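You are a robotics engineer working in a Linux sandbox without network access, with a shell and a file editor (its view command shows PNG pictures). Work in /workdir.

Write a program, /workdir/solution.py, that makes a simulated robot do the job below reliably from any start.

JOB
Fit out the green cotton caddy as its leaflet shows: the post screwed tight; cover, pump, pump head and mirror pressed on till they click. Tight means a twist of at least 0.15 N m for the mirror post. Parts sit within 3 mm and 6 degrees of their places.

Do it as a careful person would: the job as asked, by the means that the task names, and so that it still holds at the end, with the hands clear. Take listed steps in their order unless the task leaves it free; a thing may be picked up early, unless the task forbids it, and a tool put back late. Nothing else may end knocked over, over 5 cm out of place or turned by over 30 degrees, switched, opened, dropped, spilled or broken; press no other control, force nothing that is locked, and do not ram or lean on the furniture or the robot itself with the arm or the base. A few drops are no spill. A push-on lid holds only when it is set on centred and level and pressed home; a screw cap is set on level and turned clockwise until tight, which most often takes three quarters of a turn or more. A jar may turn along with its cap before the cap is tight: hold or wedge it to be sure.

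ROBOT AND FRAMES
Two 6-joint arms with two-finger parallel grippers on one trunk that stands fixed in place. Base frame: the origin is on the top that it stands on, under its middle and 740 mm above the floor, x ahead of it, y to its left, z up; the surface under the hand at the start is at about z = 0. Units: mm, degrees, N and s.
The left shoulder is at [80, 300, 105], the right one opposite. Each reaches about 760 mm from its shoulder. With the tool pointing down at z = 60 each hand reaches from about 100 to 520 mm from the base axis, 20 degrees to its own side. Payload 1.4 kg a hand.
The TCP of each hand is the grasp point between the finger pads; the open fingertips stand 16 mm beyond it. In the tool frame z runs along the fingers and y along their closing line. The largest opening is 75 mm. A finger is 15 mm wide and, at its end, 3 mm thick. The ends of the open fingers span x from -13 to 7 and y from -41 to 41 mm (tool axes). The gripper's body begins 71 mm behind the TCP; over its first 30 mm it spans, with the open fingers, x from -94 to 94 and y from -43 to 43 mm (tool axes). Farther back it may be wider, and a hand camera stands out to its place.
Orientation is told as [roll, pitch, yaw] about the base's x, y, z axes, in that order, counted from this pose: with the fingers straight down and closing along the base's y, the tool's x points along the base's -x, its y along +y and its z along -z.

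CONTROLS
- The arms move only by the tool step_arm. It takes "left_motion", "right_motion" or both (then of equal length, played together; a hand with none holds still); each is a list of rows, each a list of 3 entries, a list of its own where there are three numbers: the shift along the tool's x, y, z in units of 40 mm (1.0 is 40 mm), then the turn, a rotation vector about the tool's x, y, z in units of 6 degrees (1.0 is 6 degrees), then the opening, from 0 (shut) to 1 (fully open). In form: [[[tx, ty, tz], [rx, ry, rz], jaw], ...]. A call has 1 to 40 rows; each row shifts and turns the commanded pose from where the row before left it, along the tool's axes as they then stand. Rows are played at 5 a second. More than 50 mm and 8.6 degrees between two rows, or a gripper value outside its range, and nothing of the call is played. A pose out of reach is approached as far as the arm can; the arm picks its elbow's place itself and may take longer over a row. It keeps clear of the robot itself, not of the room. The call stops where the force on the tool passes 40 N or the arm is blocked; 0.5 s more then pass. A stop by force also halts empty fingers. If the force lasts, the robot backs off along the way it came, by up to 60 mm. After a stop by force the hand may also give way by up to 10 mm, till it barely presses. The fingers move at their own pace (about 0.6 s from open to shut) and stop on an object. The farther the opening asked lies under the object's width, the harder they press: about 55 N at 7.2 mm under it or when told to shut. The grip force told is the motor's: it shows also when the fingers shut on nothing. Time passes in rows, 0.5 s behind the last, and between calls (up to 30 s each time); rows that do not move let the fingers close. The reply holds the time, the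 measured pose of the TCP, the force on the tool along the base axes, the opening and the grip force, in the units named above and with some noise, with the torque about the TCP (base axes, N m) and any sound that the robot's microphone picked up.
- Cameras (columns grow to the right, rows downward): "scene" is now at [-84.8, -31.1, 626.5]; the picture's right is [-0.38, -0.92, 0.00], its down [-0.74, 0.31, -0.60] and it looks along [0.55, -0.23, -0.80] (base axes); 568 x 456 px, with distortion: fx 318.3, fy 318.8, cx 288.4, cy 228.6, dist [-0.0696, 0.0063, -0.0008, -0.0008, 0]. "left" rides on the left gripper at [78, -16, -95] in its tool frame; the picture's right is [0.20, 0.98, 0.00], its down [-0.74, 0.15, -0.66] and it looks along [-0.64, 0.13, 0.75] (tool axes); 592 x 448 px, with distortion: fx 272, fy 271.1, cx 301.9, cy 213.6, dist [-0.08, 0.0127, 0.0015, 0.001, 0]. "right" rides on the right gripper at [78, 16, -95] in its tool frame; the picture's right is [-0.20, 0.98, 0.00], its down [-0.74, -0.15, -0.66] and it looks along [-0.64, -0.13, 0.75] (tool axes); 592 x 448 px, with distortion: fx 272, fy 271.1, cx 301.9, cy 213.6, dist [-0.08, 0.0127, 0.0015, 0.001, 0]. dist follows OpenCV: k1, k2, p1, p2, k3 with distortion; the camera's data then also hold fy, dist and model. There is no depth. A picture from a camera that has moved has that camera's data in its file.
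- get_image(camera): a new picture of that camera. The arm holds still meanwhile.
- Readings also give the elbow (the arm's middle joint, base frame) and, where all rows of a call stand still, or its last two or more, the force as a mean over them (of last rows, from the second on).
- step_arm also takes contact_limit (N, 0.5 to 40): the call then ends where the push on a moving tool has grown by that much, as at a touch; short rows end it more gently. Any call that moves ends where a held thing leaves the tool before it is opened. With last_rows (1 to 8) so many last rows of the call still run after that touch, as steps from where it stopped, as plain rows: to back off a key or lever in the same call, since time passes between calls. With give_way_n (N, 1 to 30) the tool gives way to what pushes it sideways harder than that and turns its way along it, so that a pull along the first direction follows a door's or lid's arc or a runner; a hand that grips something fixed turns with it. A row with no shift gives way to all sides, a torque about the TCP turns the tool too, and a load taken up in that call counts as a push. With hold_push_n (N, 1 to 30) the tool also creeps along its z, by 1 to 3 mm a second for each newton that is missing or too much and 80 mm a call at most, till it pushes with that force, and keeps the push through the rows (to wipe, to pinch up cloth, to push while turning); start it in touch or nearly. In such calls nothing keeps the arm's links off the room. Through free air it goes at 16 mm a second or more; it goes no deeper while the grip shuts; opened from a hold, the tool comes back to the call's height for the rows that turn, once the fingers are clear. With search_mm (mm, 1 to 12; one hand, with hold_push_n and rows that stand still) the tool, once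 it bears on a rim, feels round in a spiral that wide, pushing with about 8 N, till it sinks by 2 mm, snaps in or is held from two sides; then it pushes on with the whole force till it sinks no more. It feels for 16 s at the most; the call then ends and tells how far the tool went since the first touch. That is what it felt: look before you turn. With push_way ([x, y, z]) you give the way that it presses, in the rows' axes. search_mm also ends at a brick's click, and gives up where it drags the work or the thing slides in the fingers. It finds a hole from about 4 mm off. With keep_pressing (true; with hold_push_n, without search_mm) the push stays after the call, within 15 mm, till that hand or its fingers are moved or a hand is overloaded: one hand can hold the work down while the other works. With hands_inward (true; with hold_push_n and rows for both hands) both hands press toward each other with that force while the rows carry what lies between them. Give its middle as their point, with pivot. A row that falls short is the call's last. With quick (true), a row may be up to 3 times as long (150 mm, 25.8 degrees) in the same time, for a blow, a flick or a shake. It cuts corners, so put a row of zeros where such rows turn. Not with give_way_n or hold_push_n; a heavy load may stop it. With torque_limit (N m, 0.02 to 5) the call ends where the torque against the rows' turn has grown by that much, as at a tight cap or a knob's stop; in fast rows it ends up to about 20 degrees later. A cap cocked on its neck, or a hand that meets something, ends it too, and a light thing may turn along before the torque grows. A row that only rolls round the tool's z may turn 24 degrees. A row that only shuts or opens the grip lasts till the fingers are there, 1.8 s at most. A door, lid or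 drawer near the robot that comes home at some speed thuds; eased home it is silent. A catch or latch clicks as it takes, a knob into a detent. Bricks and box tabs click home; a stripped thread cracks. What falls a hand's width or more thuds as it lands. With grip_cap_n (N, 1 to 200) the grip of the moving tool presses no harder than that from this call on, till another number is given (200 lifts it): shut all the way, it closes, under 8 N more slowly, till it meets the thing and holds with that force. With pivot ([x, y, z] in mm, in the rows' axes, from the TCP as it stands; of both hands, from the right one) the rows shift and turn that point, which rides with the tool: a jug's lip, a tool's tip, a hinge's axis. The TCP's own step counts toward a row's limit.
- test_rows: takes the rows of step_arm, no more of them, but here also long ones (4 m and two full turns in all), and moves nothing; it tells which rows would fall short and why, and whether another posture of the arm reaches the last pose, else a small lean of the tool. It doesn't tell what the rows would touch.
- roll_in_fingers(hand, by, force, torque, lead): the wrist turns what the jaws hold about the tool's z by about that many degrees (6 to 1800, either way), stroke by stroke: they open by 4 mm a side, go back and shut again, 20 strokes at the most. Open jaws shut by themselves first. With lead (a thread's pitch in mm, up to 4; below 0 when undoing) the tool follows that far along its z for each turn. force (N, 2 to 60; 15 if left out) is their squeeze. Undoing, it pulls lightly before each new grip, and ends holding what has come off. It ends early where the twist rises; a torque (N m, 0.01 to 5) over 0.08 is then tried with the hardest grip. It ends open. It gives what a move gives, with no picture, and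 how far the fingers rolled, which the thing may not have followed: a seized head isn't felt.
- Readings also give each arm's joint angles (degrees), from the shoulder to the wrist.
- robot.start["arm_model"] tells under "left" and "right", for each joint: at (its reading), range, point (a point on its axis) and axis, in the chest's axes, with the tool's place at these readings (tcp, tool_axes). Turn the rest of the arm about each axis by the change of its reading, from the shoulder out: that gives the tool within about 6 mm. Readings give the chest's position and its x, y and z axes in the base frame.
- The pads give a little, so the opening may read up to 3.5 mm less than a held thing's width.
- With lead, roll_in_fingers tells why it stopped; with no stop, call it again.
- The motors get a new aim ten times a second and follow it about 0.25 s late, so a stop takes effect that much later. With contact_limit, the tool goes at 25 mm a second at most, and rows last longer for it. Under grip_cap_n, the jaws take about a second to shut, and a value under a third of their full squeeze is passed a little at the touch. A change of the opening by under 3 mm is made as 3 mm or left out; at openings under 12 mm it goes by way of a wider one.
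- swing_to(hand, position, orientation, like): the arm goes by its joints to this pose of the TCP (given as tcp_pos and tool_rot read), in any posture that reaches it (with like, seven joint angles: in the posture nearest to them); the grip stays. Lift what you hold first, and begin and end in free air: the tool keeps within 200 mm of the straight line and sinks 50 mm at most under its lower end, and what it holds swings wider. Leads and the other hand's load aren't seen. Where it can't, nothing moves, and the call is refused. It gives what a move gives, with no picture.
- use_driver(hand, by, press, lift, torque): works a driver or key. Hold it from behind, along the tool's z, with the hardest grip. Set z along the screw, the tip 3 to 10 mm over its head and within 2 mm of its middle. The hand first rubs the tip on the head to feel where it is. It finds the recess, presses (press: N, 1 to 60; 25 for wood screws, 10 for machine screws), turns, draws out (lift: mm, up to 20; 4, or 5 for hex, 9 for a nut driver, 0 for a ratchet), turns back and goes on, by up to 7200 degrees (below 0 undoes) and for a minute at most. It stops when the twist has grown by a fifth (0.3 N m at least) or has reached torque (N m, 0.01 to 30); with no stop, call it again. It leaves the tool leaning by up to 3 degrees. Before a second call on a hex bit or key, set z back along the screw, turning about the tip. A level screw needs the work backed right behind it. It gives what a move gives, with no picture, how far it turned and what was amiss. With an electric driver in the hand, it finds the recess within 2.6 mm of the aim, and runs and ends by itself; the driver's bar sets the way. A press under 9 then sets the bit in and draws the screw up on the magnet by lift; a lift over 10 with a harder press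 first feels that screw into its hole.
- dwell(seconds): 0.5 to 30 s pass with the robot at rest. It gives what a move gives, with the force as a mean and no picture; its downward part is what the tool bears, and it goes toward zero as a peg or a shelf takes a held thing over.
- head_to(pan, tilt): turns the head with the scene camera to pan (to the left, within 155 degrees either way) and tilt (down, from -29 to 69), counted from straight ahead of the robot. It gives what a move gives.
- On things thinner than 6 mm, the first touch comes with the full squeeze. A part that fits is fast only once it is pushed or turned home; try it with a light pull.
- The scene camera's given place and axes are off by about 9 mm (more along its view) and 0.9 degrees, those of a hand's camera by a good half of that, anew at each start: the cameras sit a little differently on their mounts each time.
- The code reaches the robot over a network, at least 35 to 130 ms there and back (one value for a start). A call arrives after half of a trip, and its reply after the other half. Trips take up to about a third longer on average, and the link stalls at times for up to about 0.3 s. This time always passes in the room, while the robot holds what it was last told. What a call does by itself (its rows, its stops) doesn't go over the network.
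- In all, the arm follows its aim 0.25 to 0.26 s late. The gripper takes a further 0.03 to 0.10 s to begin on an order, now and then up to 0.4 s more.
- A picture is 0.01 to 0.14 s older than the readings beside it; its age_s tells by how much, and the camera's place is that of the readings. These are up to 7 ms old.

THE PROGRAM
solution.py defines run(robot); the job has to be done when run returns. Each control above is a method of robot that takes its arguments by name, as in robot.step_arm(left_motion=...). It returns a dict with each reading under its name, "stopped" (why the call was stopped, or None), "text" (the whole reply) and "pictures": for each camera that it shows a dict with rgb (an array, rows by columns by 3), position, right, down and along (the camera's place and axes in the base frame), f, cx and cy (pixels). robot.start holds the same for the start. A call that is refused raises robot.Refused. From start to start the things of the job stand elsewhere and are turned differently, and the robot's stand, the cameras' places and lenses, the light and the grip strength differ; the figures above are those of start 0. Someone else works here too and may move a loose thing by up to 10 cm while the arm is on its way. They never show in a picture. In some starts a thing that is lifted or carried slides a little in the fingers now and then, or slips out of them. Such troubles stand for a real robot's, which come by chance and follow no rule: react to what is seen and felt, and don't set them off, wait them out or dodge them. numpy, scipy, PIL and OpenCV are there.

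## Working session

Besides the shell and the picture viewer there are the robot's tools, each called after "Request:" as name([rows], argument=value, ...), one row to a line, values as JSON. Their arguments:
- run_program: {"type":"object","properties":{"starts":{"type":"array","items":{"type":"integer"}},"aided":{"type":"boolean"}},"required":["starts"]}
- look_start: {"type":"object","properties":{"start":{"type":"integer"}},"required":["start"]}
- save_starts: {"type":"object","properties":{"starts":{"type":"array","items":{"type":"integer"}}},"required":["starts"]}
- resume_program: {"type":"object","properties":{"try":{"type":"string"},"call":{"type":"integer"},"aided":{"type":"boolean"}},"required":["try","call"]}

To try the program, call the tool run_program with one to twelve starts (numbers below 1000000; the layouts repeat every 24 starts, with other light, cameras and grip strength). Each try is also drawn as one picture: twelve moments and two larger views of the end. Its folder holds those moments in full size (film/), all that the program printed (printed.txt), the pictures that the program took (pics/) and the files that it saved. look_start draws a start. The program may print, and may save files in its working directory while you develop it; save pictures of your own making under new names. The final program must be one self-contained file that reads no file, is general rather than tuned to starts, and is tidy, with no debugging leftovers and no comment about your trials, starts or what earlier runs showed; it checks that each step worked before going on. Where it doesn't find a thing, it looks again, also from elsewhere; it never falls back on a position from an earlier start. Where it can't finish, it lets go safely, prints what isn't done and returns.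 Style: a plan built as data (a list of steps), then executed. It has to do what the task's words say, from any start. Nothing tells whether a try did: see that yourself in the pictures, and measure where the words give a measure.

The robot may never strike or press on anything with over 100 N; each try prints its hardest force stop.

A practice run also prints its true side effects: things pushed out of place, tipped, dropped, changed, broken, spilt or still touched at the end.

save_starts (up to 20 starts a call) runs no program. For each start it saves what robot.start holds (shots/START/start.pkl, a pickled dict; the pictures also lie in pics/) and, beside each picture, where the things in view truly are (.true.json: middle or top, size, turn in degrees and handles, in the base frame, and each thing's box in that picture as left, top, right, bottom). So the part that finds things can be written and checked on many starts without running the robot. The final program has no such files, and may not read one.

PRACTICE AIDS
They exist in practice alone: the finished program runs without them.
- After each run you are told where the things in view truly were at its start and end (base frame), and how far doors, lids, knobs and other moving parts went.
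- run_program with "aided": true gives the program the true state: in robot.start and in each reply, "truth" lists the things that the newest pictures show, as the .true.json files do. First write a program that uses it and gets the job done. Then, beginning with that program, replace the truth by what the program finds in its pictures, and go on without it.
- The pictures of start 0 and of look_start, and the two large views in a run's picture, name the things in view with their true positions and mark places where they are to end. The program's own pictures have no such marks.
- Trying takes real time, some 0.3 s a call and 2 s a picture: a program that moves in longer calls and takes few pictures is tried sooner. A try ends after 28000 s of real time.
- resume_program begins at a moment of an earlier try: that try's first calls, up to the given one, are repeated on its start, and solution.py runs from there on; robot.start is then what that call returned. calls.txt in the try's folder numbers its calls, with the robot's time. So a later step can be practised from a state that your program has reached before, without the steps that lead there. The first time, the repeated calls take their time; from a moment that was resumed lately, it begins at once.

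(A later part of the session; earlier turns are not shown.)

View /workdir/runs/058_start149/film.png

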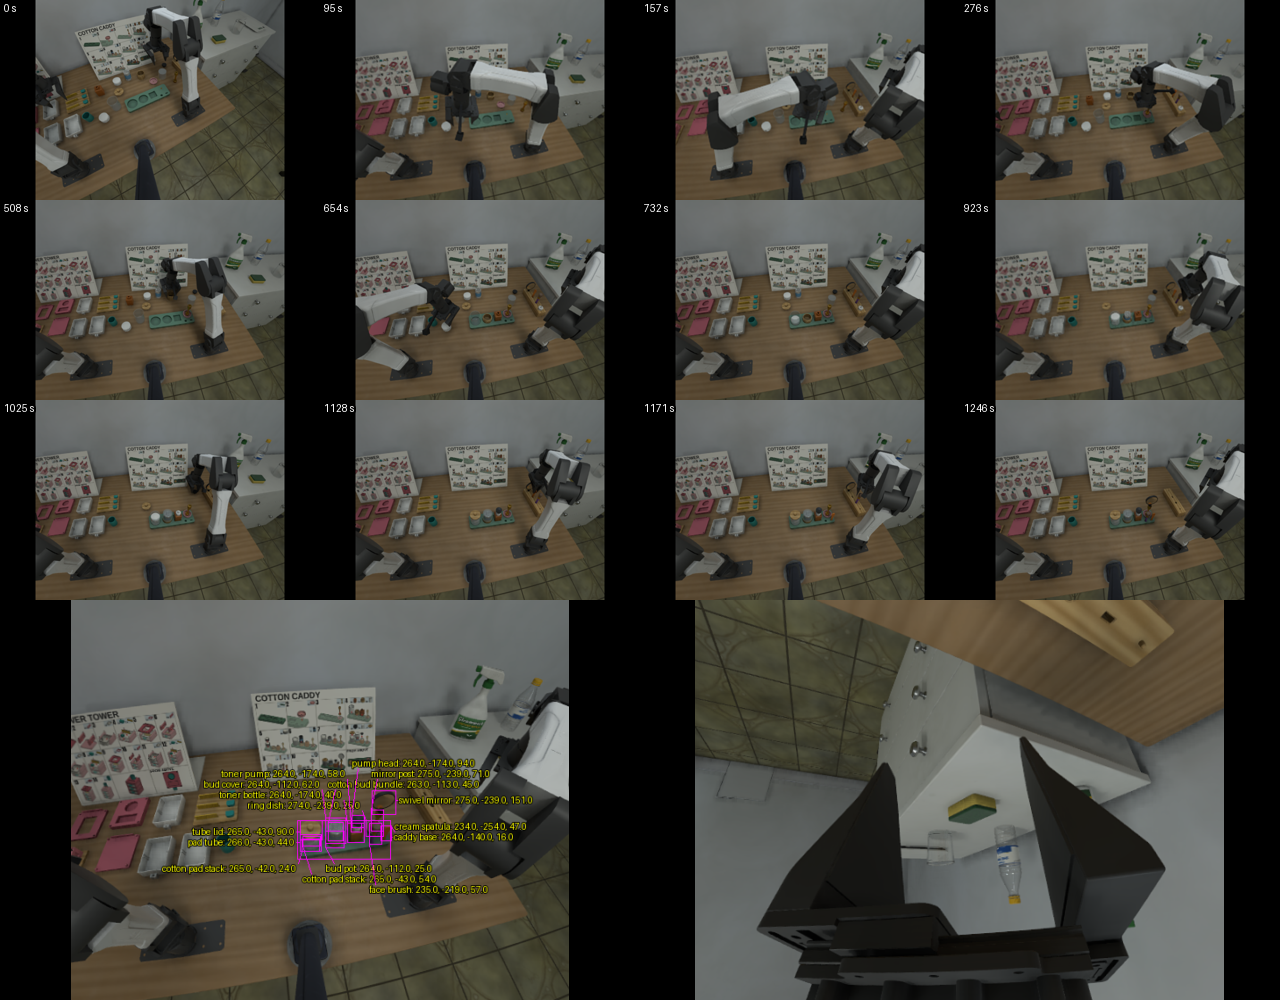

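```bash
cd /workdir; ls runs/058_start149; cat runs/058_start149/printed.txt; grep -rl "truly" runs/058_start149 2>/dev/null | head; tail -3 runs/058_start149/calls.txt | cut -c1-300; grep -ci click runs/058_start149/calls.txt
```

```text
calls.txt
film
film.png
pics
printed.txt
solution.py
Trying again: the hand does not get down to the pads 2.
Trying again: the hand does not get down to the pads 2.
1425 1242.6 s step_arm
1426 1245.4 s step_arm
1427 1246.2 s step_arm
0
```

```bash
cd /workdir; cat > dev/end058.py <<'E'
import numpy as np
# caddy(x,y,turn), then x,y,z[,turn] for dish,tube,pot,bottle,padA,padB,bundle,lid,brush,spatula,post,pump,cover,head,mirror
D={
148:[(250,-53,-97),(251,-153,25),(261,44,44),(252,-25,25),(245,-87,40,173),(259,44,24),(260,45,54),(251,-25,45),(260,44,90),(213,-128,57),(209,-163,47,84),(251,-153,71),(245,-87,58),(252,-25,62),(245,-87,94),(251,-153,151,-96)],
149:[(264,-140,-91),(274,-239,25),(266,-43,44),(264,-112,25),(264,-174,40,-92),(265,-42,24),(265,-43,54),(263,-113,45),(265,-43,90),(235,-219,57),(234,-254,47,89),(275,-239,71),(264,-174,58),(264,-112,62),(264,-174,94),(275,-239,151,-91)],
150:[(248,-52,-96),(250,-152,25),(257,44,44),(250,-25,25),(244,-87,40,174),(257,44,24),(257,43,54),(249,-24,45),(256,45,90),(212,-128,57),(208,-164,47,84),(251,-152,71),(244,-87,58),(250,-25,62),(244,-87,94),(251,-152,151,-96)],
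151:[(280,-48,-93),(286,-147,25),(285,49,44),(281,-19,25),(277,-82,40,177),(285,50,24),(284,49,54),(280,-19,45),(285,50,90),(247,-125,57),(245,-160,47,87),(287,-147,71),(277,-82,58),(281,-19,62),(277,-82,94),(287,-147,151,-94)],
152:[(237,-57,-112),(211,-154,25),(273,33,44),(248,-31,25),(224,-88,40,158),(272,33,24),(273,33,54),(247,-31,45),(272,33,90),(181,-120,57),(168,-152,47,68),(212,-154,71),(224,-88,58),(248,-31,62),(224,-88,94),(212,-154,151,-112)],
153:[(288,-154,-89),(304,-253,25),(285,-57,44),(288,-126,25),(289,-188,40,-179),(285,-56,24),(285,-56,54),(287,-127,45),(285,-57,90),(263,-234,57),(263,-269,47,92),(304,-252,71),(289,-188,58),(288,-126,62),(289,-188,94),(304,-252,151,-88)],
154:[(265,-53,-85),(286,-151,25),(257,44,44),(263,-26,25),(268,-87,40,-175),(257,44,24),(256,45,54),(262,-25,45),(257,45,90),(243,-135,57),(246,-169,47,95),(286,-151,71),(268,-87,58),(263,-26,62),(268,-87,94),(286,-151,151,-85)],
156:[(279,-57,-98),(278,-156,25),(291,40,44),(282,-28,25),(274,-91,40,172),(291,39,24),(291,40,54),(282,-27,45),(291,40,90),(241,-132,57),(236,-167,47,83),(279,-157,71),(274,-91,58),(282,-28,62),(274,-91,94),(279,-157,151,-97)],
157:[(254,-48,-96),(257,-147,26),(263,49,44),(257,-19,25),(250,-81,40,174),(262,50,24),(262,49,54),(256,-18,45),(262,49,90),(219,-124,57),(215,-158,47,84),(258,-148,71),(250,-81,58),(257,-19,62),(250,-81,94),(258,-148,151,-95)],
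158:[(247,-49,-88),(264,-147,26),(242,49,44),(245,-21,25),(248,-83,40,-178),(241,49,24),(242,50,54),(245,-20,45),(242,48,90),(222,-130,57),(223,-165,47,92),(264,-147,71),(248,-83,58),(245,-21,62),(248,-83,94),(264,-147,151,-87)],
159:[(263,-158,-76),(298,-251,25),(240,-63,44),(256,-130,25),(271,-191,40,-166),(239,-64,24),(239,-62,54),(255,-130,45),(239,-63,90),(255,-242,57),(263,-275,47,-77),(299,-251,71),(271,-191,58),(256,-130,62),(271,-191,94),(299,-251,151,-76)]}
N='dish tube pot bottle padA padB bundle lid brush spatula post pump cover head mirror'.split()
S=[(99,13,25),(-97,0,44),(-28,0,25),(34,0,40),(-97,0,24),(-97,0,54),(-28,0,45),(-97,0,90),(79,-28.2,57),(114,-28.2,47),(99,13,71),(34,0,58),(-28,0,62),(34,0,94),(99,13,151)]
sym={'bottle':90,'spatula':180,'mirror':180}
for k,v in D.items():
    cx,cy,t=v[0];a=np.radians(t);R=np.array([[np.cos(a),np.sin(a)],[-np.sin(a),np.cos(a)]])
    e={n:np.linalg.norm(np.r_[R@[p[0]-cx,p[1]-cy],p[2]]-s) for n,p,s in zip(N,v[1:],S)}
    r={n:abs((p[3]-t+sym[n]/2)%sym[n]-sym[n]/2) for n,p in zip(N,v[1:]) if n in sym}
    w=max(e,key=e.get);print(k,'worst',w,round(e[w],1),'mm; turn',max(r.values()))
E
python dev/end058.py
```

```text
148 worst padA 2.9 mm; turn 1.0
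149 worst bundle 1.8 mm; turn 1.0
150 worst lid 2.2 mm; turn 0.0
151 worst dish 1.9 mm; turn 1.0
152 worst padA 1.3 mm; turn 0.0
153 worst brush 1.9 mm; turn 1.0
154 worst padB 1.5 mm; turn 0.0
156 worst bundle 2.4 mm; turn 1.0
157 worst padA 2.6 mm; turn 1.0
158 worst padA 2.8 mm; turn 1.0
159 worst padB 2.0 mm; turn 1.0
```

Request:
run_program(starts=[68,92,116])

```text
start 68: the simulator could not run this start; take another

start 92: the simulator could not run this start; take another

start 116: the simulator could not run this start; take another
```

```bash
cd /workdir; cmp solution.py runs/058_start159/solution.py && echo same; grep -n "^import\|^from" solution.py; grep -n -i "start [0-9]\|trial\|debug\|earlier run\|pickle\|np.load\|imwrite" solution.py; grep -n "print(" solution.py; grep -n "^TIGHT" solution.py; sed -n 1,20p solution.py
```

```text
same
7:from collections import namedtuple
8:from contextlib import suppress
9:from itertools import product
11:import cv2
12:import numpy as np
13:from numpy.linalg import inv, norm
14:from scipy.optimize import LinearConstraint, least_squares, milp
15:from scipy.spatial.transform import Rotation
1957:                print('Trying again: %s.' % trouble)
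1968:        print('Not fitted: %s (%s).' % (', '.join(step.part for step in undone), trouble))
1972:    print('The hands are not clear.')
1333:TIGHT = .24     # N m
"""Fit out the cotton caddy as its leaflet shows.

The things are found by matching shape models to the pictures. Each arm is first calibrated against the caddy.
Then PLAN is worked off: a part is fetched, measured in the fingers, set in its place and checked there.
Lengths are in mm and angles in degrees; a pose is a 4 x 4 matrix.
"""
from collections import namedtuple
from contextlib import suppress
from itertools import product

import cv2
import numpy as np
from numpy.linalg import inv, norm
from scipy.optimize import LinearConstraint, least_squares, milp
from scipy.spatial.transform import Rotation


class Trouble(Exception):
    """Something did not go as it should."""
```

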